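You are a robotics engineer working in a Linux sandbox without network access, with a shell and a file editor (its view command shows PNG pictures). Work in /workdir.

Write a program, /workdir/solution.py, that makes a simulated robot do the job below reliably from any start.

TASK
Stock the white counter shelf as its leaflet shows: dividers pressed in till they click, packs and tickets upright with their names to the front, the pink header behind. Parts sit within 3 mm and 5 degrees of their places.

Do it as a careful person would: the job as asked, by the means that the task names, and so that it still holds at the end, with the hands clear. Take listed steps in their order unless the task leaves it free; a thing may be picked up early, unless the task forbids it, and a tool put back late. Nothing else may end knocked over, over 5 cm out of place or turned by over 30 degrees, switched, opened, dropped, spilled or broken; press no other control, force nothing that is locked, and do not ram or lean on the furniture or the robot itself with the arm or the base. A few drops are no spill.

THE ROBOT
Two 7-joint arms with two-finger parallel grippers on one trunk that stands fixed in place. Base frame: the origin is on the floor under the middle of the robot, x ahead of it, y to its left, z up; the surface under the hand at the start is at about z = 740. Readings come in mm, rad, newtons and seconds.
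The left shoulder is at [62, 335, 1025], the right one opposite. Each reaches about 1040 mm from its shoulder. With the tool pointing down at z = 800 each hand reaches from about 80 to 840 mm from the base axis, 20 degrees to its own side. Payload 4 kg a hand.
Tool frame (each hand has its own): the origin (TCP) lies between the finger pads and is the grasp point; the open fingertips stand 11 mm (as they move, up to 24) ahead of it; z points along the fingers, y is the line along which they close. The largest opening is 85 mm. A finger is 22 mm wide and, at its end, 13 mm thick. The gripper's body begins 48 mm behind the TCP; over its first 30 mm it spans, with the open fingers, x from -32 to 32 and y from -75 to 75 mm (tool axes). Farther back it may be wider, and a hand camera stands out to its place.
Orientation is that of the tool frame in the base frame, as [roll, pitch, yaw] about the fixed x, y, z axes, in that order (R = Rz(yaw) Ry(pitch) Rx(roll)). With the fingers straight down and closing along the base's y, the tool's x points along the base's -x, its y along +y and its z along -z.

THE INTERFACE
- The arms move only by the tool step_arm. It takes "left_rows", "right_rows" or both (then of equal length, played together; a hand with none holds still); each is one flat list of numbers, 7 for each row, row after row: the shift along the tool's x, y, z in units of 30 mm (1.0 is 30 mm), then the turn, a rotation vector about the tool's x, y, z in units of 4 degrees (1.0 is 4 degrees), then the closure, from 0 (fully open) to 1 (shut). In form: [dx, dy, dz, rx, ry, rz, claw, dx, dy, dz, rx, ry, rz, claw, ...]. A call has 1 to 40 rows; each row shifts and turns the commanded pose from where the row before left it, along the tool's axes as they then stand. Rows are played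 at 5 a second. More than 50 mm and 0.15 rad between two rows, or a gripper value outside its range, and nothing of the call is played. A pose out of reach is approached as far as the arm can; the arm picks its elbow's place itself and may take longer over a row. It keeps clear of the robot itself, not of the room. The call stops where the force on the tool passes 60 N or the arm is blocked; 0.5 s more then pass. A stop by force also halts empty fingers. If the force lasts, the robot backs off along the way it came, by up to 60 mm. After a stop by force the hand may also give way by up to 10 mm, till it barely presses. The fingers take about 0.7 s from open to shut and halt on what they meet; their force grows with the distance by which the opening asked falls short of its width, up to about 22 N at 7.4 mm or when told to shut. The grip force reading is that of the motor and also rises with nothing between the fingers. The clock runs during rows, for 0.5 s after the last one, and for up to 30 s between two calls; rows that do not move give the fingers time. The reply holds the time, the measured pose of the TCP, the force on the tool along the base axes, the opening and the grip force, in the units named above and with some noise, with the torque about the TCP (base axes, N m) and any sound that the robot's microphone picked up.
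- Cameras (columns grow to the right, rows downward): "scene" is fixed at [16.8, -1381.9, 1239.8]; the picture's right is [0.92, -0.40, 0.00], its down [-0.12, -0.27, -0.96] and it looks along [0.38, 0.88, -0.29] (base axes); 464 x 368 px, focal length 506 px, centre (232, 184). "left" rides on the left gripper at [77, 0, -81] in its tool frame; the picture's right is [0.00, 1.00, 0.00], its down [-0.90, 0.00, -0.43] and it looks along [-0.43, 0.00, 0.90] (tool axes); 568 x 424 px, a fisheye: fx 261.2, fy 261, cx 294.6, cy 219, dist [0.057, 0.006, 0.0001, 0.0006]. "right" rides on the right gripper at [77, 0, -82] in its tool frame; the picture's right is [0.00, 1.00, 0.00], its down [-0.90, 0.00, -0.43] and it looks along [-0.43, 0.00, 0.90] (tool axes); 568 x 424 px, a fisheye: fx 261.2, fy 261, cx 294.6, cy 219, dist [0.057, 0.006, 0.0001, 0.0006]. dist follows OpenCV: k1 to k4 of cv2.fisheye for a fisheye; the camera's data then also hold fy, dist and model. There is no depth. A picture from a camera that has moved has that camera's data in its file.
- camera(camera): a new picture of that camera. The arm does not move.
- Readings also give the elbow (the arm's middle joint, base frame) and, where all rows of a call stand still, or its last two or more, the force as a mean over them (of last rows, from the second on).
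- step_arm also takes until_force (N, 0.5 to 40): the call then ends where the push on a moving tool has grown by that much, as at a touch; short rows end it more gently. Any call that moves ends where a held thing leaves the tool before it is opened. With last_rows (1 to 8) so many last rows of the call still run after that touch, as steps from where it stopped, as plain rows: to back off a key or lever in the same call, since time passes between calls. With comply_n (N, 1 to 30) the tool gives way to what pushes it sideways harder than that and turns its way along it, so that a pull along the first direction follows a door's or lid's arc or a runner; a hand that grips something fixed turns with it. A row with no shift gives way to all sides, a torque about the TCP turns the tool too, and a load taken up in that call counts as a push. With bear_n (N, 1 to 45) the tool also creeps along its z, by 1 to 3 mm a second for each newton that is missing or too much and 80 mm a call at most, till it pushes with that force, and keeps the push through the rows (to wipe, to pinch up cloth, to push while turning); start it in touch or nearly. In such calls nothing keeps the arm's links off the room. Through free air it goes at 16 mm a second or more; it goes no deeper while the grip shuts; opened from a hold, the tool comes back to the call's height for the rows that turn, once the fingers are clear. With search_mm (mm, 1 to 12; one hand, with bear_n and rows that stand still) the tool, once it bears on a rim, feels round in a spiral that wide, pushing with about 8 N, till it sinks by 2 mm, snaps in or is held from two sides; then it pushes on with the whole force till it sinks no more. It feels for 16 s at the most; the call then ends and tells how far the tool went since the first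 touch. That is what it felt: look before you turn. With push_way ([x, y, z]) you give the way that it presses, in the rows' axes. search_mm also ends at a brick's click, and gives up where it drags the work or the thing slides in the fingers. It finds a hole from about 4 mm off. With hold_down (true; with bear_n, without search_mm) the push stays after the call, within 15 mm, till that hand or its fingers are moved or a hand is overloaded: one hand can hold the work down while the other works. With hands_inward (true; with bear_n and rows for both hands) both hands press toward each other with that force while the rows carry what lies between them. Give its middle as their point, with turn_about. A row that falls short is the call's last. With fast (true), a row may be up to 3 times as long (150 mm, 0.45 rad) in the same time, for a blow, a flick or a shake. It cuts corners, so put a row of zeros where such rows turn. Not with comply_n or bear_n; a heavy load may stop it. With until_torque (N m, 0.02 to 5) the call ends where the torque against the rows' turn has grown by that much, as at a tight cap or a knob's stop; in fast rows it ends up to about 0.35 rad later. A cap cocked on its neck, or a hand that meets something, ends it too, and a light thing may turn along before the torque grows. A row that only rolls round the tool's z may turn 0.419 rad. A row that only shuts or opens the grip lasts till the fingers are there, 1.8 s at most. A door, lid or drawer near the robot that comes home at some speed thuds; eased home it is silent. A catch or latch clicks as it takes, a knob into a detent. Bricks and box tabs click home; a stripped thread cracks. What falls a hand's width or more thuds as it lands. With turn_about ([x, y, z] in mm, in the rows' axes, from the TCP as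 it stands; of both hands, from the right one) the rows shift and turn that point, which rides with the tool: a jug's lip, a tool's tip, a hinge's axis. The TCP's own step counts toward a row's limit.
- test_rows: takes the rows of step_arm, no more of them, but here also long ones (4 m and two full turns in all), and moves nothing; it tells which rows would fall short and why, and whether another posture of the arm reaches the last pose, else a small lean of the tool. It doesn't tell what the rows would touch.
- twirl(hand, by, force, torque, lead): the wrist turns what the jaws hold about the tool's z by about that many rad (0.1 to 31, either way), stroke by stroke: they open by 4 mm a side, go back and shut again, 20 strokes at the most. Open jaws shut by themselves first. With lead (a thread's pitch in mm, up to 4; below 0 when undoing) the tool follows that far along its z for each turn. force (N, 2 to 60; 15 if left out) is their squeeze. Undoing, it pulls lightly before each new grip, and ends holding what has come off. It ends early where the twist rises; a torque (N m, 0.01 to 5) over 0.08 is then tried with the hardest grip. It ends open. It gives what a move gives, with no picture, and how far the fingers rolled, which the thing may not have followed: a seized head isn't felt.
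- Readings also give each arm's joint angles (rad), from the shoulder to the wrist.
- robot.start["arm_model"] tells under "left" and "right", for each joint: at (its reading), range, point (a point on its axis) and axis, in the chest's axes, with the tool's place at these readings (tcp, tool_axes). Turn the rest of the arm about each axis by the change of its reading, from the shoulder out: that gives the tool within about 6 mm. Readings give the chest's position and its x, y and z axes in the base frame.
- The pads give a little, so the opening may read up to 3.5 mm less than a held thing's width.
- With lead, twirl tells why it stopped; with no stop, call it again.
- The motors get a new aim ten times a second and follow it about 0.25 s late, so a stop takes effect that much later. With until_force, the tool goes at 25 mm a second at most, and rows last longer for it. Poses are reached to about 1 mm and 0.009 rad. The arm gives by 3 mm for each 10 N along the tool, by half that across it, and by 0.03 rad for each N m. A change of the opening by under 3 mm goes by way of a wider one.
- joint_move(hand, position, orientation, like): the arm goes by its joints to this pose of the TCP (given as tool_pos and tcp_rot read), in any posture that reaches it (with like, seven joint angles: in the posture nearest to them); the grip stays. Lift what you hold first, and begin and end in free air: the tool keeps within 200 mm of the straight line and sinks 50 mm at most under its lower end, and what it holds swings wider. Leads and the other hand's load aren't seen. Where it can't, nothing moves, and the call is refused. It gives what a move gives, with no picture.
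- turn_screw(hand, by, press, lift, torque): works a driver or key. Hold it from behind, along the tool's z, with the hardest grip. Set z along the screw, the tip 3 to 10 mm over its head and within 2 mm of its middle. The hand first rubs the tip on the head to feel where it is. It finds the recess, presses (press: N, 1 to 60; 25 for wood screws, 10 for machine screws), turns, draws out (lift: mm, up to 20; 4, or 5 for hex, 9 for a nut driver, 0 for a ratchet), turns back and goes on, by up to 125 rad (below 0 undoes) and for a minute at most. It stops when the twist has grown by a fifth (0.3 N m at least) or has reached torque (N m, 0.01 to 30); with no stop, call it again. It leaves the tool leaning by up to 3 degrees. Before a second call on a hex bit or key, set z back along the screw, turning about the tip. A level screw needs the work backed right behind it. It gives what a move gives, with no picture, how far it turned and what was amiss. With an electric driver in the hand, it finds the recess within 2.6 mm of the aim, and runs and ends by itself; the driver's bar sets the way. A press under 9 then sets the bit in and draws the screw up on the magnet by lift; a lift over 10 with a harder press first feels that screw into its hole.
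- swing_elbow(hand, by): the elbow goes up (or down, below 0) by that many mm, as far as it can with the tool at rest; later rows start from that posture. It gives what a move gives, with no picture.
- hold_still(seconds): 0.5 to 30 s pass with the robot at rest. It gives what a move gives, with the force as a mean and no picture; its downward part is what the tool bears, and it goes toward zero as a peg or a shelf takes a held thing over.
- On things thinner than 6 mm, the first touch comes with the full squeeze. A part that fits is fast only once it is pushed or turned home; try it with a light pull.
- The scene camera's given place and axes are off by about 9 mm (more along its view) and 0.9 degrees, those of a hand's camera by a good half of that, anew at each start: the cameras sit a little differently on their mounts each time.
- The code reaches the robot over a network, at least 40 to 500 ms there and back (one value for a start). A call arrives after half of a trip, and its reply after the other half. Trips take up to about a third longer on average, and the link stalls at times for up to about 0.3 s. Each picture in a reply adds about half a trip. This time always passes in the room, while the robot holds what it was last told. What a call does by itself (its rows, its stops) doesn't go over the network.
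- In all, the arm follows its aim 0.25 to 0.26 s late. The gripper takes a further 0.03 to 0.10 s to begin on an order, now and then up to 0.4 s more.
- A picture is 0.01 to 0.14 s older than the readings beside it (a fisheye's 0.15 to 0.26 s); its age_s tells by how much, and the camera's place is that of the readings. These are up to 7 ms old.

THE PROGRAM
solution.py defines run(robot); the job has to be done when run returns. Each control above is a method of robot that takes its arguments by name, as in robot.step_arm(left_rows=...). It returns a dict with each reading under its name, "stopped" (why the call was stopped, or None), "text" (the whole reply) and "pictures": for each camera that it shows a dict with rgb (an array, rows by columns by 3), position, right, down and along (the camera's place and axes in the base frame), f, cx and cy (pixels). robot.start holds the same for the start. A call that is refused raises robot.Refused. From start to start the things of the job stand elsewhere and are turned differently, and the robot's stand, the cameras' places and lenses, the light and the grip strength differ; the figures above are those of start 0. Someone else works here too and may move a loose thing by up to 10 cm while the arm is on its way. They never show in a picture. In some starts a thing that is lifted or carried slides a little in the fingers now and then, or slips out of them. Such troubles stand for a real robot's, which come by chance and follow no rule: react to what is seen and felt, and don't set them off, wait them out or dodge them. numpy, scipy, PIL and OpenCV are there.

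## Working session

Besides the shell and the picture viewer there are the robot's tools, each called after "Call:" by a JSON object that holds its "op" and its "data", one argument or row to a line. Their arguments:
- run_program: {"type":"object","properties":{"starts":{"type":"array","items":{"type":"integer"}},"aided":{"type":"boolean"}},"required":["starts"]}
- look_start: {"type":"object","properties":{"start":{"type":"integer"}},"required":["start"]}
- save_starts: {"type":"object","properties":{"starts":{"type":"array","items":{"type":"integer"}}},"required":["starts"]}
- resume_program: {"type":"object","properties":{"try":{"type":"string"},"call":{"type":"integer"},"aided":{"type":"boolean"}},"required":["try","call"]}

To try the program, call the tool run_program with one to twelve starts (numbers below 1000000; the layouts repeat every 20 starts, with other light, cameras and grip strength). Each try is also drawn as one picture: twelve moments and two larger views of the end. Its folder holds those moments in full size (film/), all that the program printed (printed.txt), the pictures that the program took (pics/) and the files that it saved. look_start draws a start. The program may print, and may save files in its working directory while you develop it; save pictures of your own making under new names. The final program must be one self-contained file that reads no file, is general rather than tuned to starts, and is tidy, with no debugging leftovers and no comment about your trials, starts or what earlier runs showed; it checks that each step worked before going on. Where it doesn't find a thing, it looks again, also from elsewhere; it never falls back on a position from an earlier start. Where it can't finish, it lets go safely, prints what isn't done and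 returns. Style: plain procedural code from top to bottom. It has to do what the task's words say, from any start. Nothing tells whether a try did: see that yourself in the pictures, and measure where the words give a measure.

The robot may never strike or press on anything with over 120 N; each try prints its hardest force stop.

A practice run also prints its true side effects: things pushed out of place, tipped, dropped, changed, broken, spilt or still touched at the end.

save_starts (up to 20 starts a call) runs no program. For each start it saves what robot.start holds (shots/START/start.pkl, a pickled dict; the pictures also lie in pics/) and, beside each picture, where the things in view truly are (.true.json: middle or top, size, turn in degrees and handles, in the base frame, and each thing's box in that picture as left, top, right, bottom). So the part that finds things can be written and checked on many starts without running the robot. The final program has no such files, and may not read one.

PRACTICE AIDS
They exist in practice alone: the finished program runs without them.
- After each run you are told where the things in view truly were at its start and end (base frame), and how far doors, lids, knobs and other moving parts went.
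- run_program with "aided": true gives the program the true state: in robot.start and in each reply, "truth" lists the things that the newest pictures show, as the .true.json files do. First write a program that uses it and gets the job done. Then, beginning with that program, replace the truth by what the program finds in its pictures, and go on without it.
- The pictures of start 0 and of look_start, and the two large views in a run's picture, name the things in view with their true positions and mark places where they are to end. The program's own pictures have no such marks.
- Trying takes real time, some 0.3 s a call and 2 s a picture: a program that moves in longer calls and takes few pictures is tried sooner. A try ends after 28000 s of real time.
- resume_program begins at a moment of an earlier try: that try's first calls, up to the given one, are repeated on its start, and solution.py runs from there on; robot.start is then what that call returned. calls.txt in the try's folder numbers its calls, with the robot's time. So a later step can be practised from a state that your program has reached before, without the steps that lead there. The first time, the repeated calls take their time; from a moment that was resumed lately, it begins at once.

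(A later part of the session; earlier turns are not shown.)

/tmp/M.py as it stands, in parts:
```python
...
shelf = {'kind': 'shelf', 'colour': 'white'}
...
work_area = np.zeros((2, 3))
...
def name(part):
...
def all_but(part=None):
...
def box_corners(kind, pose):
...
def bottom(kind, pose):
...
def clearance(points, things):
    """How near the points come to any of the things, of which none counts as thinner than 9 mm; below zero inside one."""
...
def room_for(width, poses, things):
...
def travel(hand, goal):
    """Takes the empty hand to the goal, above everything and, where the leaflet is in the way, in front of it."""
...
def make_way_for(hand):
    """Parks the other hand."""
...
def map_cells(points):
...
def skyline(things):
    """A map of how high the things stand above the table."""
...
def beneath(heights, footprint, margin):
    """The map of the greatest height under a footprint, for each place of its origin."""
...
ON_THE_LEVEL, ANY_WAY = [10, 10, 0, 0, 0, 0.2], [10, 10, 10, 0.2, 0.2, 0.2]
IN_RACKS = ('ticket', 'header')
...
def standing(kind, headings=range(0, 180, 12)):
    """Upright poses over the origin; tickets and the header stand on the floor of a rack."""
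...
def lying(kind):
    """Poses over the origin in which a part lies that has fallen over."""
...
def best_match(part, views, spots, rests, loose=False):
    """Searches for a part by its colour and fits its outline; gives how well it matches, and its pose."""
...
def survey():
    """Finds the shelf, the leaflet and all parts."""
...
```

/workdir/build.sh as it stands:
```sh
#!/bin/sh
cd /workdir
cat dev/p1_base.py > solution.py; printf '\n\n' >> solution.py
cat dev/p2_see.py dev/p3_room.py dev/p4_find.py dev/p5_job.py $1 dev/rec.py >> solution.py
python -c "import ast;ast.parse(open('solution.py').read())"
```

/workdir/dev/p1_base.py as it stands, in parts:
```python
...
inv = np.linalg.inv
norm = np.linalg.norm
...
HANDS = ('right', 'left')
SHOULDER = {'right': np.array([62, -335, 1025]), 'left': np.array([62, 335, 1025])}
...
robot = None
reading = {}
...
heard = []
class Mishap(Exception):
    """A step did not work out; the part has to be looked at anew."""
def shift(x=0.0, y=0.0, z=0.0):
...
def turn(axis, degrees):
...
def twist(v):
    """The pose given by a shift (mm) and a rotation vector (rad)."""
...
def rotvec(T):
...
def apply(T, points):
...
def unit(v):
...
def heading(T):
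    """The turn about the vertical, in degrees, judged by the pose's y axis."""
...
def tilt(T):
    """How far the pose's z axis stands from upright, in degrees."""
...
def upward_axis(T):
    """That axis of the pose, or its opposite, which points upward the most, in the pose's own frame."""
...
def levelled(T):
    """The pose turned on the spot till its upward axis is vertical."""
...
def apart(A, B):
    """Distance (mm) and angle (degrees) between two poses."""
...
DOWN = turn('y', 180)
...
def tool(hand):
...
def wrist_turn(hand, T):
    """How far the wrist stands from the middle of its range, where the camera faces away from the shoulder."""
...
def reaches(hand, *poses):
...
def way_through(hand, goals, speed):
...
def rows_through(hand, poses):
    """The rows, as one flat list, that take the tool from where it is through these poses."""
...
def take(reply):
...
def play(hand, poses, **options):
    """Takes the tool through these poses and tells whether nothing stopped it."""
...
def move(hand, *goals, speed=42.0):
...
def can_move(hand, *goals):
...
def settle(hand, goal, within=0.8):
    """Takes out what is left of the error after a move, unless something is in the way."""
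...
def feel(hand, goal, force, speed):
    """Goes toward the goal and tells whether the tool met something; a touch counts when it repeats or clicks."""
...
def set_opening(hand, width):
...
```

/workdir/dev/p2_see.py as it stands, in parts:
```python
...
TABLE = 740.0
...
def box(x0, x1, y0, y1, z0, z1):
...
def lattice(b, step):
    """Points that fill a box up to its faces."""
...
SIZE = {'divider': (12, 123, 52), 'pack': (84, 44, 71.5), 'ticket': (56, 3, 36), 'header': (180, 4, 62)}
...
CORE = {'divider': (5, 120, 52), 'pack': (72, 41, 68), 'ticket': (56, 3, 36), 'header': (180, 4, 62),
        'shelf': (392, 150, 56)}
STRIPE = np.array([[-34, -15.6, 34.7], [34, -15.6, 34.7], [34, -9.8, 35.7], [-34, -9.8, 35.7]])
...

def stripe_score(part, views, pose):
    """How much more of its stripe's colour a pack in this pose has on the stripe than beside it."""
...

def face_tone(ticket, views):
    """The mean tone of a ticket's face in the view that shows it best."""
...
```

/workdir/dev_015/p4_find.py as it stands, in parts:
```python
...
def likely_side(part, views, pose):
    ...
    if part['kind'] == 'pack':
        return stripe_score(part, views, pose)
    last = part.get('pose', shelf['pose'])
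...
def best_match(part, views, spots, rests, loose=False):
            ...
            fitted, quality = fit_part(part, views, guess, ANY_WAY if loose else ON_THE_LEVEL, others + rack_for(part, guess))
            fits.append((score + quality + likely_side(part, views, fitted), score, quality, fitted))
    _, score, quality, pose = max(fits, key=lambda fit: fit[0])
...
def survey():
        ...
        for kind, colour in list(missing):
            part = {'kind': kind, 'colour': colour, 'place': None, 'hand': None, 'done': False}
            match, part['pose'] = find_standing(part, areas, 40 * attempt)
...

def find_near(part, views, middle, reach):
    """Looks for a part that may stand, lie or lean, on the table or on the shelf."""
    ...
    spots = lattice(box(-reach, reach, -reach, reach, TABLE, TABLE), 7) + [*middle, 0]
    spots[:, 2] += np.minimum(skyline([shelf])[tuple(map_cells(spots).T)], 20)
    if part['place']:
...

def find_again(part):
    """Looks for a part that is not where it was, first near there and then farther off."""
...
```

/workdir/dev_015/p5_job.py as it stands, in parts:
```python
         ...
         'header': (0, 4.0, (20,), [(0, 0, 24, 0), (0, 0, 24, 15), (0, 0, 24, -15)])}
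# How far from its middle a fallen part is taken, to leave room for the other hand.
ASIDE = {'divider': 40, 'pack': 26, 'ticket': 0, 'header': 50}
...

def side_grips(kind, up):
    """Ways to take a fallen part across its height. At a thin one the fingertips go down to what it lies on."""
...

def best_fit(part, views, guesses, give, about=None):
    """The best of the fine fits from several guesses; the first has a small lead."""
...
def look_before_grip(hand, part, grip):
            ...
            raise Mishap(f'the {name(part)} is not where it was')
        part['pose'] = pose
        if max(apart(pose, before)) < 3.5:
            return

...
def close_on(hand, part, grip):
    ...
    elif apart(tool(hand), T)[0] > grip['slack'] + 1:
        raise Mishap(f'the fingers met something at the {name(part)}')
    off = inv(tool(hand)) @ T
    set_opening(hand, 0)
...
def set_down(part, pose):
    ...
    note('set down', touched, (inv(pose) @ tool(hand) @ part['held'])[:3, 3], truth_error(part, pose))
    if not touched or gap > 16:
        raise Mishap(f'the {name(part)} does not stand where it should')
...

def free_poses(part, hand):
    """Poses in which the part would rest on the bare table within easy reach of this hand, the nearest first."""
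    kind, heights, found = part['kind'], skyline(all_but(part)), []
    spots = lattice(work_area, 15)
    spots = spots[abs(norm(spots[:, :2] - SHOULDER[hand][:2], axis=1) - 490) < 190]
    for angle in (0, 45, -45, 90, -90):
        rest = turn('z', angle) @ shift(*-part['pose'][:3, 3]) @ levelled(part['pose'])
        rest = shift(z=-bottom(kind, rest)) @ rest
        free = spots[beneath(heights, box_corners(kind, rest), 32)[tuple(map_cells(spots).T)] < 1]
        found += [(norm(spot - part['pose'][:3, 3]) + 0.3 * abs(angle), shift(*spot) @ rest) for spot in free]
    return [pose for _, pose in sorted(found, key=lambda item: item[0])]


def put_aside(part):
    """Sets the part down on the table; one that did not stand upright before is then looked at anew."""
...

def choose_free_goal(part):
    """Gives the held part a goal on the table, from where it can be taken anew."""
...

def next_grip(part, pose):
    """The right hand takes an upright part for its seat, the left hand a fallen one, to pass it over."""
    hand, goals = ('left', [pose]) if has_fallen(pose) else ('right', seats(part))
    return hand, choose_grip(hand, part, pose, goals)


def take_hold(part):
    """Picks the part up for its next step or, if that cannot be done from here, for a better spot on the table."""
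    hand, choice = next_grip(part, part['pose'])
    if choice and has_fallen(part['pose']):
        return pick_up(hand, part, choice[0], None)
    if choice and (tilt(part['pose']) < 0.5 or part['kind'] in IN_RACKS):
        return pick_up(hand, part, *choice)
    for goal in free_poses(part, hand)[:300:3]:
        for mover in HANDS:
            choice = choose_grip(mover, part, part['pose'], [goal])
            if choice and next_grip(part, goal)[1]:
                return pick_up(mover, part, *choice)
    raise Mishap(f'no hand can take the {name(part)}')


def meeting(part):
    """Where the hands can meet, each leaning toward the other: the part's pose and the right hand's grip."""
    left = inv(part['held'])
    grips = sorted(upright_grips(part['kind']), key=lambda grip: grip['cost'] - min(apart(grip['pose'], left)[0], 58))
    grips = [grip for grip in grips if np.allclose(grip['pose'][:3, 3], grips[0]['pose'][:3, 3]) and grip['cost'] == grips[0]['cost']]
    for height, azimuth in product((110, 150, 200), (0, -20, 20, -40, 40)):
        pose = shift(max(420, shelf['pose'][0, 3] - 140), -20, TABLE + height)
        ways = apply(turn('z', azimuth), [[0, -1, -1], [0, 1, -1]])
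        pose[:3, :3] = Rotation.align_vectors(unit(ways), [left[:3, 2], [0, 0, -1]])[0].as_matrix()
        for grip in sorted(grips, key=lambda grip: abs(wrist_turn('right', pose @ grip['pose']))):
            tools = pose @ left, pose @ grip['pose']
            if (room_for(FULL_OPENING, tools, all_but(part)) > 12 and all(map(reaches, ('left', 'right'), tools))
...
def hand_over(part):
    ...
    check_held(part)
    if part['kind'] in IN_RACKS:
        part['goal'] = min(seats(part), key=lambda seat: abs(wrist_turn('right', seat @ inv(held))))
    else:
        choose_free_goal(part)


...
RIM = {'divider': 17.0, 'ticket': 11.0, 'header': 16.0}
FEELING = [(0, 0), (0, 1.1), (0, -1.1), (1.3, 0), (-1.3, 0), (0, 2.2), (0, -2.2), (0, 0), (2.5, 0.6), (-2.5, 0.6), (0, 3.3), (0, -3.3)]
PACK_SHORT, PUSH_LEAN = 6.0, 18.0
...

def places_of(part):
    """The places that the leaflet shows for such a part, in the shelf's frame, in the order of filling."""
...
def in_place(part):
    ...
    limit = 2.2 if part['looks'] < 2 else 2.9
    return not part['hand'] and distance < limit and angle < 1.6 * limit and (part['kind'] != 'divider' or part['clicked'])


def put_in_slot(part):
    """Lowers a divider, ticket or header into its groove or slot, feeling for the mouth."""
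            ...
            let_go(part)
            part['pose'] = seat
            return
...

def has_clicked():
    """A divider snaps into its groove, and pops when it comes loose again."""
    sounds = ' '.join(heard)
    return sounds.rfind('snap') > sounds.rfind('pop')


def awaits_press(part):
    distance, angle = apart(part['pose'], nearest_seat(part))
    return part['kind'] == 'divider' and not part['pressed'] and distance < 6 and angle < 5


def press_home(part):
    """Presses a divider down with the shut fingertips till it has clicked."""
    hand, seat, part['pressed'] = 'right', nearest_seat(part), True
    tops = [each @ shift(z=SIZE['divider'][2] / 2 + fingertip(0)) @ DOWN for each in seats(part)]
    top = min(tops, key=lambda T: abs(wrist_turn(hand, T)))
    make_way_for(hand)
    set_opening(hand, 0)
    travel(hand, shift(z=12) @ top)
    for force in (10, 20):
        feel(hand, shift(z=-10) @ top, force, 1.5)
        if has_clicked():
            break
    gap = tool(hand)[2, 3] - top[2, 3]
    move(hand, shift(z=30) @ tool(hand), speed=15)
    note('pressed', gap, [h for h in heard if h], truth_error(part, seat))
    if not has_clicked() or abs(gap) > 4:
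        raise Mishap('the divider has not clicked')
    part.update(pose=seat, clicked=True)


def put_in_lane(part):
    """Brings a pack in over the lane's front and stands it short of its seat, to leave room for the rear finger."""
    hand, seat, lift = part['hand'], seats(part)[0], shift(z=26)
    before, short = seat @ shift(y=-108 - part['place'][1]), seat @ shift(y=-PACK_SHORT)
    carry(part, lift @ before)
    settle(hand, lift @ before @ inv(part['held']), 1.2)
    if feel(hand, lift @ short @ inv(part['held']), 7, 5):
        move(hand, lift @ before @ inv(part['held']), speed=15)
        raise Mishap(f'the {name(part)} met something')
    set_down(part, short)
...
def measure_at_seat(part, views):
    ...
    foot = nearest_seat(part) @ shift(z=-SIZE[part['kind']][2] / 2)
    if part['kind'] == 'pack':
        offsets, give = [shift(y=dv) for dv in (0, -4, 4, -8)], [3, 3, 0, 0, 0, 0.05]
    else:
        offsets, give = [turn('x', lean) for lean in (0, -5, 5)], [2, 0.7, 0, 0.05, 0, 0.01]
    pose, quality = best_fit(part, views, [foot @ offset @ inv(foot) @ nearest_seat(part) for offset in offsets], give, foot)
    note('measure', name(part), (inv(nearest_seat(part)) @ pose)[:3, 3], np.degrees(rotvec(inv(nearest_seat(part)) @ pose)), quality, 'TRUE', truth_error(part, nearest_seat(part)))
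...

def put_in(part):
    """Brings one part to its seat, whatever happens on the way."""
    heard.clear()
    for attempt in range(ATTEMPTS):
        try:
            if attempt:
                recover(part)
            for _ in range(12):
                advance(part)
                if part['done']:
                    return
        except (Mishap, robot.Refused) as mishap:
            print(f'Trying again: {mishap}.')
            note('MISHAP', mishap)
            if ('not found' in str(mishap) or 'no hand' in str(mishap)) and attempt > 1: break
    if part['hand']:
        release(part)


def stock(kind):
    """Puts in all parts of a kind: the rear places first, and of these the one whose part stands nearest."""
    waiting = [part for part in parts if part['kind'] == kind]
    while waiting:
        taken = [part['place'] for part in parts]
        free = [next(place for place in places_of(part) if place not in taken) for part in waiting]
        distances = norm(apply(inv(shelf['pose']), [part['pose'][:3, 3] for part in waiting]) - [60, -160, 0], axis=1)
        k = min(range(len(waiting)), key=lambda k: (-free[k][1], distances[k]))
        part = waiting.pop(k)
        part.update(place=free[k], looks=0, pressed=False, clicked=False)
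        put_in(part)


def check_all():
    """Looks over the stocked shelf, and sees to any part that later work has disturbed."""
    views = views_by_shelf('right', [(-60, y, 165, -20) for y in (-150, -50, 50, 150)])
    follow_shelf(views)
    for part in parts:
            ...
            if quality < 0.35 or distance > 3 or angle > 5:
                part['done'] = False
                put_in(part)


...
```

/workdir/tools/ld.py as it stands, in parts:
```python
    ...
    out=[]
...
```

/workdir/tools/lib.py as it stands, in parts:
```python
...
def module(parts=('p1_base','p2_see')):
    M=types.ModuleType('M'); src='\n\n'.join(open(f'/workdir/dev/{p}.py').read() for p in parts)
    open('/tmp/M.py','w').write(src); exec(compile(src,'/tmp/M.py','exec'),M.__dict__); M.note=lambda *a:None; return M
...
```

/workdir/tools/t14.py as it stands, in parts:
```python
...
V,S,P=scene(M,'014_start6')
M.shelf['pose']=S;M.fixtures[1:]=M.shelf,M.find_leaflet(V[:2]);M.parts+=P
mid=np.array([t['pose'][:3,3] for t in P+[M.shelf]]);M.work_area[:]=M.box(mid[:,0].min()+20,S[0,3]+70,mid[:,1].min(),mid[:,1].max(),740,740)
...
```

```bash
cd /workdir/tools && cat > t19.py <<'E'
from lib import *
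M=module(('p1_base',))
import glob
rec=[]
for run in ['014_start%d'%s for s in(1,3,6,7)]+['015_start%d'%s for s in(0,2,11,13)]:
    L=load(run);prev=None;pr=None
    for i,(m,kw,r) in enumerate(L):
        if 'right_tool_pos' not in r: continue
        M.reading.update(r);T=M.tool('right')
        if m=='step_arm' and 'right_rows' in kw and prev is not None:
            rows=np.reshape(kw['right_rows'],(-1,7));G=prev.copy()
            for w in rows: G=G@M.twist(np.r_[w[:3]*30,np.radians(w[3:6]*4)])
            d=G[:3,3]-prev[:3,3];e=T[:3,3]-G[:3,3]
            rec.append((np.linalg.norm(d),*d,*e,bool(r['stopped']),bool(pr['stopped']),'until_force' in kw,np.linalg.norm(r['right_ft_force'][:2]),np.degrees(np.linalg.norm(M.rotvec(M.inv(G)@T)))))
        prev=T;pr=r
R=np.array(rec,float)
ok=(R[:,7]==0)&(R[:,8]==0)&(R[:,10]<2.5)
for lo,hi in((0,.01),(.01,.6),(.6,1),(1,1.5),(1.5,2.5),(2.5,5),(5,10),(10,20),(20,50),(50,1000)):
    k=ok&(R[:,0]>=lo)&(R[:,0]<hi)
    if k.sum(): 
        prog=1+(R[k,4:7]*R[k,1:4]).sum(1)/(R[k,0]**2+1e-9)
        print(lo,hi,k.sum(),'rms',np.sqrt((R[k,4:7]**2).mean(0)).round(2),'ang',np.sqrt((R[k,11]**2).mean()).round(2),'progress',np.percentile(prog,[10,50,90]).round(2))
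k=(R[:,9]==1)&(R[:,3]<-5)&(np.hypot(R[:,1],R[:,2])<2)&(R[:,10]<2.5)
print('descents',k.sum(),np.sqrt((R[k,4:6]**2).mean(0)),R[k,4:6].mean(0))
E
python t19.py; python hist.py 014_start6 848 894 "yellow lane" | cut -c1-140
```

```text
0 0.01 438 rms [0.19 0.18 0.23] ang 0.19 progress [1. 1. 1.]
0.01 0.6 163 rms [0.42 0.45 0.48] ang 0.35 progress [-0.05  1.03  2.75]
0.6 1 513 rms [0.5  0.48 0.56] ang 0.34 progress [0.4  1.41 2.12]
1 1.5 333 rms [0.54 0.52 0.55] ang 0.33 progress [0.7  1.23 1.8 ]
1.5 2.5 142 rms [0.55 0.6  0.54] ang 0.31 progress [0.69 1.11 1.56]
2.5 5 74 rms [0.47 0.53 0.71] ang 0.29 progress [0.87 1.05 1.24]
5 10 145 rms [0.61 0.55 0.54] ang 0.3 progress [0.88 0.98 1.08]
10 20 75 rms [0.66 0.71 0.64] ang 1.07 progress [0.96 1.01 1.06]
20 50 590 rms [0.91 0.67 1.67] ang 0.92 progress [0.95 1.   1.02]
50 1000 818 rms [1.47 0.72 1.38] ang 0.71 progress [0.99 1.   1.01]
descents 604 [0.657 0.599] [-0.05   0.081]
848 step 3  [533.1, -52.0, 810.7] 56.2 F [-0.6, 0.1, -0.4] [0.0, -0.02, 0.02] [([536.0, -52.0, 793.0], -88.0, 0)]  
849 step 3  [533.0, -52.2, 811.7] 56.2 F [-0.5, -0.3, -0.4] [0.03, -0.01, -0.01] [([536.0, -52.0, 794.0], -89.0, 0)]  
850 step 3  [533.1, -51.8, 810.5] 56.2 F [-0.3, -1.0, -0.2] [0.01, 0.0, -0.03] [([536.0, -52.0, 793.0], -88.0, 0)]  
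851 step 3  [533.3, -52.2, 811.6] 56.2 F [0.5, 0.9, -0.4] [-0.04, -0.01, 0.0] [([536.0, -52.0, 794.0], -89.0, 0)]  
852 step 3  [533.1, -52.2, 810.3] 56.2 F [0.7, 0.7, 0.6] [-0.01, -0.02, -0.06] [([536.0, -52.0, 793.0], -89.0, 0)]  
853 step 29 4 [532.8, -51.9, 797.9] 56.2 F [0.3, -0.6, -0.3] [0.02, -0.03, -0.01] [([536.0, -52.0, 780.0], -88.0, 0)] stopped in row 17  as 
854 step 16 4 [532.9, -51.7, 797.9] 56.2 F [0.3, -0.6, 0.1] [0.01, 0.01, 0.02] [([536.0, -52.0, 780.0], -88.0, 0)] stopped in row 5  as was 
855 step 5  [532.8, -52.2, 811.1] 56.2 F [-0.5, 0.1, -0.2] [0.02, 0.0, 0.01] [([536.0, -52.0, 793.0], -88.0, 0)]  
856 came 0  None None F None None [([536.0, -52.0, 793.0], -88.0, 0)]  
857 step 4  [534.2, -51.8, 810.8] 56.2 F [-0.2, 0.3, -1.3] [-0.02, 0.01, 0.04] [([537.0, -52.0, 793.0], -89.0, 1)]  
858 step 3  [534.5, -52.9, 810.7] 56.2 F [0.4, 0.2, 0.0] [-0.01, 0.01, 0.0] [([537.0, -53.0, 792.0], -89.0, 1)]  
859 step 3  [533.4, -50.9, 811.1] 56.2 F [0.5, 0.7, 0.2] [-0.03, 0.0, 0.01] [([536.0, -51.0, 793.0], -88.0, 1)]  
860 step 3  [534.8, -52.8, 810.3] 56.2 F [0.8, 0.1, -0.7] [0.0, 0.01, 0.02] [([538.0, -53.0, 792.0], -88.0, 1)]  
861 step 3  [534.4, -52.7, 811.5] 56.2 F [0.2, -0.2, 0.1] [0.02, -0.01, -0.01] [([537.0, -52.0, 794.0], -89.0, 1)]  
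862 step 30 4 [534.0, -51.5, 798.0] 56.2 F [-0.6, -0.7, 0.4] [-0.05, 0.03, 0.01] [([537.0, -52.0, 780.0], -89.0, 1)] stopped in row 16  as w
863 step 17 4 [533.1, -52.5, 798.1] 56.2 F [-0.1, -0.5, 1.3] [0.01, -0.02, -0.01] [([536.0, -52.0, 780.0], -89.0, 1)] stopped in row 4  as w
864 step 17 4 [533.2, -52.3, 798.0] 56.2 F [-0.1, 0.2, 0.7] [0.0, -0.03, -0.01] [([536.0, -52.0, 780.0], -89.0, 1)] stopped in row 5  as was
865 step 5  [533.5, -52.2, 810.1] 56.2 F [0.0, 0.4, -0.1] [0.0, 0.01, 0.01] [([536.0, -52.0, 792.0], -89.0, 1)]  
866 came 0  None None F None None [([536.0, -52.0, 792.0], -89.0, 1)]  
867 step 3  [533.1, -53.4, 811.3] 56.2 F [0.8, 0.7, 0.2] [-0.01, 0.03, 0.01] [([536.0, -53.0, 793.0], -89.0, 1)]  
868 step 30 4 [533.1, -52.9, 798.2] 56.2 F [0.5, -0.6, 0.4] [0.0, 0.0, -0.02] [([536.0, -53.0, 780.0], -89.0, 1)] stopped in row 18  as was 
869 step 17 4 [533.1, -52.9, 798.2] 56.2 F [-0.2, 0.3, 0.4] [0.02, 0.0, 0.02] [([536.0, -53.0, 780.0], -89.0, 1)] stopped in row 4  as was a
870 step 5  [532.9, -53.1, 810.6] 56.2 F [0.3, 0.5, 0.2] [-0.05, 0.04, 0.03] [([536.0, -53.0, 792.0], -89.0, 1)]  
871 came 0  None None F None None [([535.0, -53.0, 792.0], -89.0, 1)]  
872 step 3  [532.7, -52.0, 811.8] 56.2 F [-0.3, -0.6, -1.1] [0.01, 0.0, -0.01] [([536.0, -52.0, 794.0], -89.0, 1)]  
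873 step 3  [533.1, -49.9, 811.5] 56.2 F [-0.3, 1.0, 0.0] [0.03, -0.04, 0.0] [([536.0, -50.0, 793.0], -89.0, 1)]  
874 step 3  [533.2, -51.2, 810.2] 56.2 F [-0.2, 0.1, -0.4] [-0.01, 0.01, 0.0] [([536.0, -51.0, 792.0], -89.0, 1)]  
875 step 2  [533.1, -50.0, 810.7] 56.2 F [0.6, 0.2, -0.6] [0.0, 0.01, 0.01] [([536.0, -50.0, 793.0], -89.0, 1)]  
876 step 2  [533.3, -51.0, 810.6] 56.2 F [0.1, 0.9, 0.7] [-0.02, 0.01, 0.0] [([536.0, -51.0, 793.0], -89.0, 1)]  
877 step 29 4 [532.9, -51.5, 798.2] 56.2 F [-0.2, 0.7, 0.8] [-0.02, -0.01, -0.02] [([536.0, -52.0, 780.0], -89.0, 1)] stopped in row 16  as 
878 step 17 4 [533.0, -51.4, 798.1] 56.2 F [0.4, 0.0, -0.2] [0.03, 0.01, 0.0] [([536.0, -51.0, 780.0], -89.0, 1)] stopped in row 4  as was a
879 step 5  [532.6, -52.0, 811.5] 56.2 F [-1.0, -0.7, -0.1] [-0.03, 0.03, -0.05] [([536.0, -52.0, 793.0], -89.0, 1)]  
880 came 0  None None F None None [([535.0, -52.0, 793.0], -89.0, 1)]  
881 step 5  [532.2, -51.7, 811.6] 56.2 F [-0.2, -0.2, -0.4] [-0.02, -0.03, -0.01] [([536.0, -51.0, 794.0], -89.0, 1)]  
882 step 30 4 [533.3, -51.6, 798.1] 56.2 F [0.8, -0.2, 1.9] [-0.04, 0.02, 0.01] [([537.0, -51.0, 780.0], -89.0, 1)] stopped in row 16  as wa
883 step 16 4 [532.4, -51.7, 797.9] 56.2 F [-0.8, 0.7, 0.5] [-0.05, 0.0, 0.01] [([536.0, -51.0, 780.0], -89.0, 0)] stopped in row 4  as was 
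884 step 5  [533.1, -51.7, 811.4] 56.2 F [-0.8, -0.3, -0.4] [-0.03, 0.01, 0.01] [([536.0, -52.0, 794.0], -89.0, 1)]  
885 came 0  None None F None None [([536.0, -52.0, 794.0], -89.0, 1)]  
886 step 6  [534.6, -51.9, 809.5] 56.2 F [-0.2, -0.5, 0.2] [0.0, 0.04, 0.01] [([537.0, -52.0, 791.0], -89.0, 3)]  
887 step 3  [536.1, -52.3, 811.9] 56.2 F [0.1, -0.7, 0.1] [0.01, 0.02, -0.02] [([538.0, -52.0, 794.0], -89.0, 3)]  
888 step 3  [534.3, -52.0, 810.9] 56.2 F [1.1, -0.4, 0.6] [-0.02, -0.01, -0.01] [([537.0, -52.0, 793.0], -89.0, 3)]  
889 step 3  [535.8, -52.4, 809.8] 56.2 F [-0.2, -1.0, -0.1] [-0.04, 0.01, 0.0] [([538.0, -52.0, 792.0], -89.0, 3)]  
890 step 3  [535.5, -51.7, 810.9] 56.2 F [0.3, -0.1, -0.2] [0.0, 0.01, 0.0] [([538.0, -51.0, 793.0], -89.0, 3)]  
891 step 30 4 [534.1, -50.8, 798.1] 56.2 F [-0.5, 0.2, 0.0] [-0.05, 0.02, 0.02] [([537.0, -51.0, 780.0], -89.0, 3)] stopped in row 17  as wa
892 step 17 4 [535.9, -51.7, 787.3] 56.2 F [2.1, 0.2, 0.9] [0.03, -0.11, 0.03] [([538.0, -51.0, 769.0], -88.0, 2)] stopped in row 15  as was
893 step 6 4 [536.2, -51.6, 787.3] 56.2 F [0.9, 0.2, 0.5] [-0.01, 0.03, -0.05] [([539.0, -51.0, 769.0], -88.0, 3)] stopped in row 5  as was 
```

```bash
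cd /workdir && cat > tools/ed.py <<'E'
def sub(f,a,b,n=1):
    s=open(f).read(); assert s.count(a)>=1,(f,a); assert n==0 or s.count(a)==n,(f,a,s.count(a)); open(f,'w').write(s.replace(a,b))
def between(f,a,b,new):
    """replace from the start of a up to the start of b"""
    s=open(f).read(); i=s.index(a); j=s.index(b,i+1) if b else len(s); open(f,'w').write(s[:i]+new+s[j:])
p1,p2,p3,p4,p5=['/workdir/dev/'+n+'.py' for n in('p1_base','p2_see','p3_room','p4_find','p5_job')]
E
cd tools && python - <<'E'
from ed import *
sub(p4,'''            fits.append((score + quality''','''            quality *= clearance(fitted[None, :3, 3], others) > -2
            fits.append((score + quality''')
sub(p4,'''    spots[:, 2] += np.minimum''','''    spots = spots[(spots[:, :2] > work_area[0, :2] - [95, 145]).all(1)]
    spots[:, 2] += np.minimum''')
sub(p4,"part = {'kind': kind, 'colour': colour, 'place': None, 'hand': None, 'done': False}",
       "part = {'kind': kind, 'colour': colour, 'place': None, 'hand': None, 'done': False, 'mishaps': 0, 'blocked': []}")

between(p5,"# How far from its middle a fallen","HOVER =",'''# How far from its middle a fallen part may be taken so that there is room for the other hand.
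ASIDE = {'divider': (40, 29, 50), 'pack': (26,), 'ticket': (0,), 'header': (50, 72)}
''')
between(p5,"def side_grips","def best_fit",'''def side_grips(kind, up, offsets):
    """Ways to take a fallen part across its height. At a thin one the fingertips go down to what it lies on."""
    width, along, grips = SIZE[kind][2], np.cross(up, [0, 0, 1]), []
    thickness, length = abs(up) @ CORE[kind], abs(along) @ CORE[kind]
    level = -4 if thickness < 10 else thickness / 2 - 20
    for (i, offset), spare, side, half in product(enumerate(offsets), (12, 6), (-1, 1), (-1, 1)):
        T = shift(*up * (level + fingertip(width + spare)) + along * side * offset * (length > 50))
        T[:3, :3] = np.c_[along * half, [0, 0, half], -up]
        grips.append({'pose': T, 'width': width, 'opening': width + spare, 'slack': 7 * (thickness < 10),
                      'cost': 0.2 * i + 0.3 * (spare < 12)})
    return grips


def choose_grip(hand, part, pose, goals, offsets):
    """The grip with enough room that this hand can take in this pose and bring to one of the goals, with that goal."""
    kind, others, best, best_score = part['kind'], all_but(part), None, 0
    for grip in side_grips(kind, upward_axis(pose), offsets) if has_fallen(pose) else upright_grips(kind):
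        T, ends = pose @ grip['pose'], [(goal, goal @ grip['pose']) for goal in goals]
        ends = [(goal, end) for goal, end in ends if reaches(hand, end, shift(z=30) @ end)]
        if ends and tilt(T) > 125 and reaches(hand, T, T @ shift(z=-HOVER[kind])):
            goal, end = min(ends, key=lambda end: abs(wrist_turn(hand, end[1]) - wrist_turn(hand, T)))
            room = room_for(grip['opening'], [T @ shift(z=-grip['slack'])], others)
            wrists = abs(wrist_turn(hand, T)) + abs(wrist_turn(hand, end))
            failures = sum(max(apart(T, blocked)) < 8 for blocked in part['blocked'])
            score = min(room, 4) + 0.02 * min(room, 30) + 4 - grip['cost'] - 0.002 * wrists - 2.5 * failures
            if room > -2 and score > best_score:
                best, best_score = (grip, goal), score
    return best


''')
sub(p5,'''        raise Mishap(f'the fingers met something at the {name(part)}')
    off = inv''','''        part['blocked'].append(T)
        raise Mishap(f'the fingers met something at the {name(part)}')
    off = inv''')
sub(p5,"if not touched or gap > 16:","if not touched or gap > 22:")
between(p5,"def free_poses","def put_aside",'''def free_poses(part, hand):
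    """Poses in which the part would rest on the bare table within easy reach of this hand; near and roomy ones first."""
    kind, heights, found = part['kind'], skyline(all_but(part)), []
    spots = lattice(work_area, 15)
    spots = spots[abs(norm(spots[:, :2] - SHOULDER[hand][:2], axis=1) - 490) < 190]
    for angle, margin in product((0, 30, -30, 60, -60, 90, -90), (32, 14)):
        rest = turn('z', angle) @ shift(*-part['pose'][:3, 3]) @ levelled(part['pose'])
        rest = shift(z=-bottom(kind, rest)) @ rest
        free = spots[beneath(heights, box_corners(kind, rest), margin)[tuple(map_cells(spots).T)] < 1]
        found += [(norm(spot - part['pose'][:3, 3]) + 0.3 * abs(angle) - 8 * margin, shift(*spot) @ rest) for spot in free]
    return [pose for _, pose in sorted(found, key=lambda item: item[0])[:400:2]]


''')
between(p5,"def choose_free_goal","def meeting",'''def next_grip(part, pose):
    """The right hand takes an upright part for its seat, the left hand a fallen one, to pass it over."""
    hand, goals = ('left', [pose]) if has_fallen(pose) else ('right', seats(part))
    return hand, choose_grip(hand, part, pose, goals, ASIDE[part['kind']])


def choose_free_goal(part):
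    """Gives the held part a goal on the table, from where it can be taken anew."""
    hand, held = part['hand'], part['held']
    for goal in free_poses(part, 'left' if has_fallen(part['pose']) else 'right'):
        T = goal @ inv(held)
        if reaches(hand, T, shift(z=40) @ T) and room_for(part['width'] + 9, [shift(z=7) @ T], all_but(part)) > 0 and next_grip(part, goal)[1]:
            return part.update(goal=goal, sure=False)
    raise Mishap(f'there is no room for the {name(part)}')


def take_hold(part):
    """Picks the part up for its next step or, if that cannot be done from here, for a better spot on the table."""
    hand, choice = next_grip(part, part['pose'])
    if choice and has_fallen(part['pose']):
        return pick_up(hand, part, choice[0], None)
    if choice and (tilt(part['pose']) < 0.5 or part['kind'] != 'pack'):
        return pick_up(hand, part, *choice)
    aside = ASIDE[part['kind']]
    for goal, mover in product(free_poses(part, hand), HANDS):
        choice = choose_grip(mover, part, part['pose'], [goal], (0, aside[0] / 2) + aside)
        if choice and room_for(choice[0]['opening'], [shift(z=7) @ goal @ choice[0]['pose']], all_but(part)) > 0 and next_grip(part, goal)[1]:
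            return pick_up(mover, part, *choice)
    raise Mishap(f'no hand can take the {name(part)}')


''')
sub(p5,'''    if part['kind'] in IN_RACKS:
        part['goal'] = min(seats(part), key=lambda seat: abs(wrist_turn('right', seat @ inv(held))))
    else:
        choose_free_goal(part)
''','''    if part['kind'] == 'pack':
        choose_free_goal(part)
    else:
        part['goal'] = min(seats(part), key=lambda seat: abs(wrist_turn('right', seat @ inv(held))))
''')
between(p5,"FEELING =","def places_of",'''FEELING = [(0, 0), (0, -1), (0, 1), (1.2, 0), (-1.2, 0), (0, 0), (0, 2), (0, -2), (2.4, 0), (-2.4, 0), (0, 3.2), (0, -3.2)]
PACK_SHORT, PUSH_LEAN = 6.0, 18.0
ATTEMPTS, ROUNDS = 4, 3


''')
between(p5,"def put_in_slot","def put_in_lane",'''def has_clicked():
    """A divider snaps into its groove, and pops when it comes loose again."""
    sounds = ' '.join(heard)
    return sounds.rfind('snap') > sounds.rfind('pop')


def put_in_slot(part):
    """Lowers a divider, ticket or header into its groove or slot, feeling for the mouth."""
    kind, hand, seat = part['kind'], part['hand'], nearest_seat(part, part['goal'])
    middle, rim = seat @ inv(part['held']), RIM[kind]
    back, right = shelf['pose'][:3, 1], shelf['pose'][:3, 0]
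    carry(part, shift(z=rim + 19) @ shift(*-8 * back * (kind == 'divider')) @ seat)
    settle(hand, shift(z=rim + 19) @ middle)
    if feel(hand, shift(z=rim + 3) @ middle, 4, 1.5) and not has_clicked():
        rim = max(rim, (tool(hand) - middle)[2, 3])
        move(hand, shift(z=4) @ tool(hand), speed=6)
    for du, dv in FEELING[:6 if kind == 'divider' else None]:
        aim = shift(*du * right + (dv + 0.5 * (kind == 'ticket')) * back) @ middle
        if not has_clicked():
            settle(hand, shift(z=rim + 3) @ aim, 0.6)
            feel(hand, shift(z=-5) @ aim, 3.5, 0.8)
        gap = (tool(hand) - middle)[2, 3]
        note('mouth', name(part), du, dv, gap, (inv(shelf['pose']) @ tool(hand) @ part['held'])[:3, 3] - part['place'], truth_error(part, seat))
        if kind == 'divider' and 2 < gap < 15 and not has_clicked():
            feel(hand, shift(z=-gap - 5) @ tool(hand), 8, 0.8)
            gap = (tool(hand) - middle)[2, 3]
            note('deeper', gap)
        if (gap < 7.5 or has_clicked()) if kind == 'divider' else gap < max(RIM[kind] - 1.5, rim - RIM[kind] + 3):
            let_go(part)
            return part.update(pose=seat, clicked=has_clicked())
        rim = max(rim, gap)
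        move(hand, shift(z=rim + 4 - gap) @ tool(hand), speed=6)
        check_held(part)
    raise Mishap(f'the {name(part)} did not go in')


def awaits_press(part):
    distance, angle = apart(part['pose'], nearest_seat(part))
    return part['kind'] == 'divider' and not part['pressed'] and distance < 8 and angle < 5


def press_home(part):
    """Presses a divider down with the shut fingertips, a little harder each time, till it has clicked."""
    hand, seat, part['pressed'] = 'right', nearest_seat(part), True
    tops = [each @ shift(z=SIZE['divider'][2] / 2 + fingertip(0)) @ DOWN for each in seats(part)]
    top = min(tops, key=lambda T: abs(wrist_turn(hand, T)))
    make_way_for(hand)
    set_opening(hand, 0)
    travel(hand, shift(z=12) @ top)
    for force in (4, 7, 10, 14):
        if not has_clicked():
            play(hand, way_through(hand, [shift(z=-12) @ top], 0.8), until_force=force)
            note('pressed', force, (tool(hand) - top)[2, 3], has_clicked(), truth_error(part, seat))
            move(hand, shift(z=12) @ top, speed=6)
    if not has_clicked():
        raise Mishap('the divider has not clicked')
    part.update(pose=seat, clicked=True)


''')
between(p5,"def put_in(part)","def check_all",'''def put_in(part):
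    """Tries to bring one part to its seat, whatever happens on the way."""
    heard.clear()
    part.update(done=False, looks=0, pressed=False, clicked=False)
    for _ in range(ATTEMPTS):
        try:
            if part['mishaps']:
                recover(part)
            for _ in range(12):
                advance(part)
                if part['done']:
                    return
        except (Mishap, robot.Refused) as mishap:
            print(f'Trying again: {mishap}.')
            note('MISHAP', mishap)
        part['mishaps'] += 1
    if part['hand']:
        release(part)


def stock(kind):
    """Puts in all parts of a kind: the rear places first, and of these the one whose part stands nearest.

    A part that gives trouble waits till the others are out of its way."""
    for _ in range(ROUNDS):
        waiting = [part for part in parts if part['kind'] == kind and not part['done']]
        while waiting:
            taken = [part['place'] for part in parts if part['done']]
            free = [next(place for place in places_of(part) if place not in taken) for part in waiting]
            distances = norm(apply(inv(shelf['pose']), [part['pose'][:3, 3] for part in waiting]) - [60, -160, 0], axis=1)
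            k = min(range(len(waiting)), key=lambda k: (-free[k][1], distances[k]))
            waiting[k]['place'] = free[k]
            put_in(waiting.pop(k))


''')
sub(p5,'''                part['done'] = False
                put_in(part)
''','''                part['pose'] = pose
                put_in(part)
''')
E
sed -n '/^def check_all/,$p' ../dev/p5_job.py
```

```text
def check_all():
    """Looks over the stocked shelf, and sees to any part that later work has disturbed."""
    views = views_by_shelf('right', [(-60, y, 165, -20) for y in (-150, -50, 50, 150)])
    follow_shelf(views)
    for part in parts:
        if part['done'] and part['kind'] != 'divider':
            pose, quality = measure_at_seat(part, views)
            distance, angle = apart(pose, nearest_seat(part))
            if quality < 0.35 or distance > 3 or angle > 5:
                part['pose'] = pose
                put_in(part)


def run(the_robot):
    global robot
    robot = the_robot
    reading.update(robot.start)
    try:
        survey()
        for kind in ('divider', 'pack', 'ticket', 'header'):
            stock(kind)
        check_all()
        travel('right', PARKED['right'])
    except (Mishap, robot.Refused) as mishap:
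        print(f'Stopped: {mishap}.')
    undone = [name(part) for part in parts if not part['done']]
    print('Not done: ' + (', '.join(undone) or 'the whole job') if undone or not parts else 'The shelf is stocked.')
```

```bash
cd /workdir/tools && python - <<'E'
from ed import *
sub(p5,'''                part['pose'] = pose
                put_in(part)
''','''                put_in(part)
''')
sub(p5,"pressed=False, clicked=False)\n    check_held","pressed=False)\n    check_held")
sub(p5,"(part['kind'] != 'divider' or part['clicked'])","(part['kind'] != 'divider' or has_clicked())")
sub(p5,"            return part.update(pose=seat, clicked=has_clicked())","            return part.update(pose=seat)")
sub(p5,"    part.update(pose=seat, clicked=True)","    part['pose'] = seat")
sub(p5,"part.update(done=False, looks=0, pressed=False, clicked=False)","part.update(done=False, looks=0, pressed=False)")
sub(p5,'''                if part['done']:
                    return
''','''                if part['done']:
                    return part.update(mishaps=0)
''')
between(p2,"def stripe_score","def face_tone",'''def stripe_scores(part, views, poses):
    """How much more of its stripe's colour a pack has on the stripe than beside it, in each of these similar poses."""
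    above = [view for view in views if unit(apply(inv(poses[0]), eye(view)[:3, 3]) - STRIPE[0])[2] > 0.25]
    maps = colour_maps([STRIPES[part['colour']]], above, [])
    line = lattice(box(-30, 30, -14, -11.5, 35.3, 35.3), 2.5)
    return mean_colour(maps, poses, line)[0] - mean_colour(maps, poses @ shift(y=8), line)[0]


''')
sub(p4,"return stripe_score(part, views, pose)","return stripe_scores(part, views, pose[None])[0]")
between(p4,"def find_near","def find_again",'''def white_on_white(part, views):
    """At its place in the shelf a white part shows only by its edges, and a pack also by its stripe."""
    guess = shelf['pose'] @ shift(*part['place'])
    if part['kind'] == 'pack':
        spots = np.array([guess @ shift(*spot) for spot in lattice(box(-9, 9, -70, 10, 0, 0), 2)])
        poses = np.concatenate([spots @ turn('z', angle) for angle in range(-24, 25, 4)])
        guess = poses[stripe_scores(part, views, poses).argmax()]
    pose, quality = fit_part(part, views, guess, ON_THE_LEVEL, all_but(part), rough=False)
    note('white on white', pose[:3, 3], heading(pose), quality)
    return 0.9 * quality, pose


def find_near(part, views, middle, reach):
    """Looks for a part that may stand, lie or lean, on the table or on the shelf."""
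    kind = part['kind']
    spots = lattice(box(-reach, reach, -reach, reach, TABLE, TABLE), 7) + [*middle, 0]
    spots = spots[(spots[:, :2] > work_area[0, :2] - [95, 145]).all(1)]
    spots[:, 2] += np.minimum(skyline([shelf])[tuple(map_cells(spots).T)], 20)
    seat = apply(shelf['pose'], part['place'])
    spots = np.r_[spots, [seat - standing(kind)[0][:3, 3]]]
    upright = best_match(part, views, spots, standing(kind))
    if part['colour'] == 'white' and norm(seat[:2] - middle) < 110:
        upright = max(upright, white_on_white(part, views), key=lambda match: match[0])
    fallen = best_match(part, views, spots, standing(kind) + lying(kind), loose=True)
    if upright[0] > fallen[0] - 0.05:
        return upright
    return fallen[0], levelled(fallen[1]) if tilt(fallen[1]) < 3 else fallen[1]


''')
E
cat > ../dev/x9.py <<'E'


# dev: deliberate releases to practise the recovery
_carry = carry
_topple = set()
def carry(part, goal):
    kind = part['kind']
    if kind not in _topple or part['hand'] != 'right':
        return _carry(part, goal)
    _topple.discard(kind)
    rng = np.random.default_rng(int(shelf['pose'][0, 3]))
    hand = 'right'
    for G in free_poses(part, 'right')[int(rng.integers(0, 12)):]:
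        G = shift(z=28) @ G
        sign = rng.choice([-1, 1])
        tip = turn('y', 40 * sign) if kind == 'divider' else turn('x', (46 if kind == 'pack' else 35) * sign)
        T = G @ tip @ inv(part['held'])
        if reaches(hand, G @ inv(part['held']), T, shift(z=50) @ T) and room_for(part['width'] + 25, [T], all_but(part)) > 5 and can_move(hand, G @ inv(part['held']), T, shift(z=50) @ T):
            break
    _carry(part, G)
    move(hand, T)
    set_opening(hand, part['width'] + 25)
    note('RELEASED', name(part))
    move(hand, shift(z=50) @ tool(hand))
    raise Mishap('released')

_put_in_slot = put_in_slot
def spiral_in_slot(part):
    kind, hand, seat = part['kind'], part['hand'], nearest_seat(part, part['goal'])
    middle, rim = seat @ inv(part['held']), RIM[kind]
    back, right = shelf['pose'][:3, 1], shelf['pose'][:3, 0]
    carry(part, shift(z=rim + 19) @ seat)
    a = np.random.default_rng(int(seat[1, 3] % 1000)).uniform(0, 6.28)
    aim = shift(*1.6 * np.cos(a) * right + 1.6 * np.sin(a) * back) @ middle
    settle(hand, shift(z=rim + 3) @ aim)
    note('spiral from', (inv(shelf['pose']) @ tool(hand) @ part['held'])[:3, 3] - part['place'], truth_error(part, seat))
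    r = robot.step_arm(right_rows=rows_through(hand, [tool(hand)] * 3), bear_n=4, search_mm=4)
    take(r)
    gap = (tool(hand) - middle)[2, 3]
    note('spiral', name(part), gap, (inv(shelf['pose']) @ tool(hand) @ part['held'])[:3, 3] - part['place'], truth_error(part, seat), r['text'].split('chest axes')[1].split('\n', 1)[1])
    if gap > 5:
        move(hand, shift(z=8) @ tool(hand))
        return _put_in_slot(part)
    let_go(part)
    part['pose'] = seat

def run(the_robot):
    global robot, put_in_slot
    robot = the_robot
    reading.update(robot.start)
    survey()
    group = int(robot.start['right_tool_pos'][0] * 10) % 2
    note('GROUP', group)
    if group == 0:
        _topple.update(['divider', 'pack'])
        stock('divider')
        part = min([p for p in parts if p['kind'] == 'pack'], key=lambda p: norm(apply(inv(shelf['pose']), p['pose'][:3, 3]) - [60, -160, 0]))
        part.update(place=places_of(part)[0])
        put_in(part)
    else:
        tickets = sorted([p for p in parts if p['kind'] == 'ticket'], key=lambda p: p['pose'][1, 3])
        for i, part in enumerate(tickets):
            put_in_slot = spiral_in_slot if i in (0, 2) else _put_in_slot
            if i == 3: _topple.add('ticket')
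            part.update(place=places_of(part)[0])
            put_in(part)
        put_in_slot = _put_in_slot
        _topple.add('header')
        part = [p for p in parts if p['kind'] == 'header'][0]
        part.update(place=places_of(part)[0])
        put_in(part)
    print([(name(p), p['done']) for p in parts if p['place']])
E
cd .. && ./build.sh dev/x9.py && python - <<'E'
import pickle
for s in range(60):
    d=pickle.load(open(f'/workdir/shots/{s}/start.pkl','rb'))
    print(s,int(d['right_tool_pos'][0]*10)%2,d['right_tool_pos'][0],end=' | ')
E
cd tools && sed -i 's/,keep=p/;keep=p/' t14.py && sed -i "s/M.parts+=P/M.parts+=P\nfor p in P: p['blocked']=[]/" t14.py && python t14.py
```

```text
0 0 476.4 | 1 1 482.3 | 2 1 529.7 | 3 0 479.6 | 4 1 479.7 | 5 1 509.3 | 6 1 498.3 | 7 0 505.4 | 8 0 490.8 | 9 0 503.8 | 10 1 488.9 | 11 1 505.5 | 12 1 512.9 | 13 1 440.1 | 14 1 428.3 | 15 1 411.7 | 16 1 445.7 | 17 0 423.4 | 18 1 488.9 | 19 1 539.9 | 20 0 473.0 | 21 0 490.6 | 22 0 446.0 | 23 1 462.3 | 24 0 411.6 | 25 0 429.2 | 26 0 410.8 | 27 0 507.4 | 28 1 436.3 | 29 1 453.1 | 30 1 495.1 | 31 0 446.2 | 32 0 510.2 | 33 0 466.8 | 34 1 493.7 | 35 0 476.6 | 36 1 448.3 | 37 0 499.0 | 38 1 507.9 | 39 1 440.5 | 40 1 529.7 | 41 1 429.3 | 42 1 513.3 | 43 1 459.5 | 44 1 421.7 | 45 0 414.4 | 46 0 493.8 | 47 0 499.6 | 48 0 492.2 | 49 0 404.6 | 50 1 501.1 | 51 1 479.3 | 52 1 533.3 | 53 1 476.3 | 54 0 493.2 | 55 1 517.7 | 56 0 452.0 | 57 0 502.8 | 58 0 474.2 | 59 0 479.2 | leaflet [135.  60.] 2.709865426585081
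divider left [-14.025  40.      0.   ] 64 meet [473.091 -20.    850.   ] [  0. -20.  22.] 23.0 wrists -143.0 -37.0 gap 20.0 95 0.7
pack left [-26.     12.195   0.   ] 83.5 meet [473.091 -20.    850.   ] [18.  0. 38.] 61.5 wrists 42.0 -34.0 gap 10.0 148 0.6
pack left [-27.695  -0.     -0.   ] 83.5 meet [473.091 -20.    850.   ] [18.  0. 38.] 61.5 wrists -141.0 56.0 gap 19.7 200 0.4
ticket left [ 0.    17.383  0.   ] 48 meet [473.091 -20.    850.   ] [ 0.  -3.5 18. ] 65.0 wrists 40.0 54.0 gap 14.0 200 0.4
header left [-50.     12.949   0.   ] 68 meet [473.091 -20.    850.   ] [ 0.  0. 24.] 24.0 wrists 44.0 -36.0 gap 10.0 24 0.9
```

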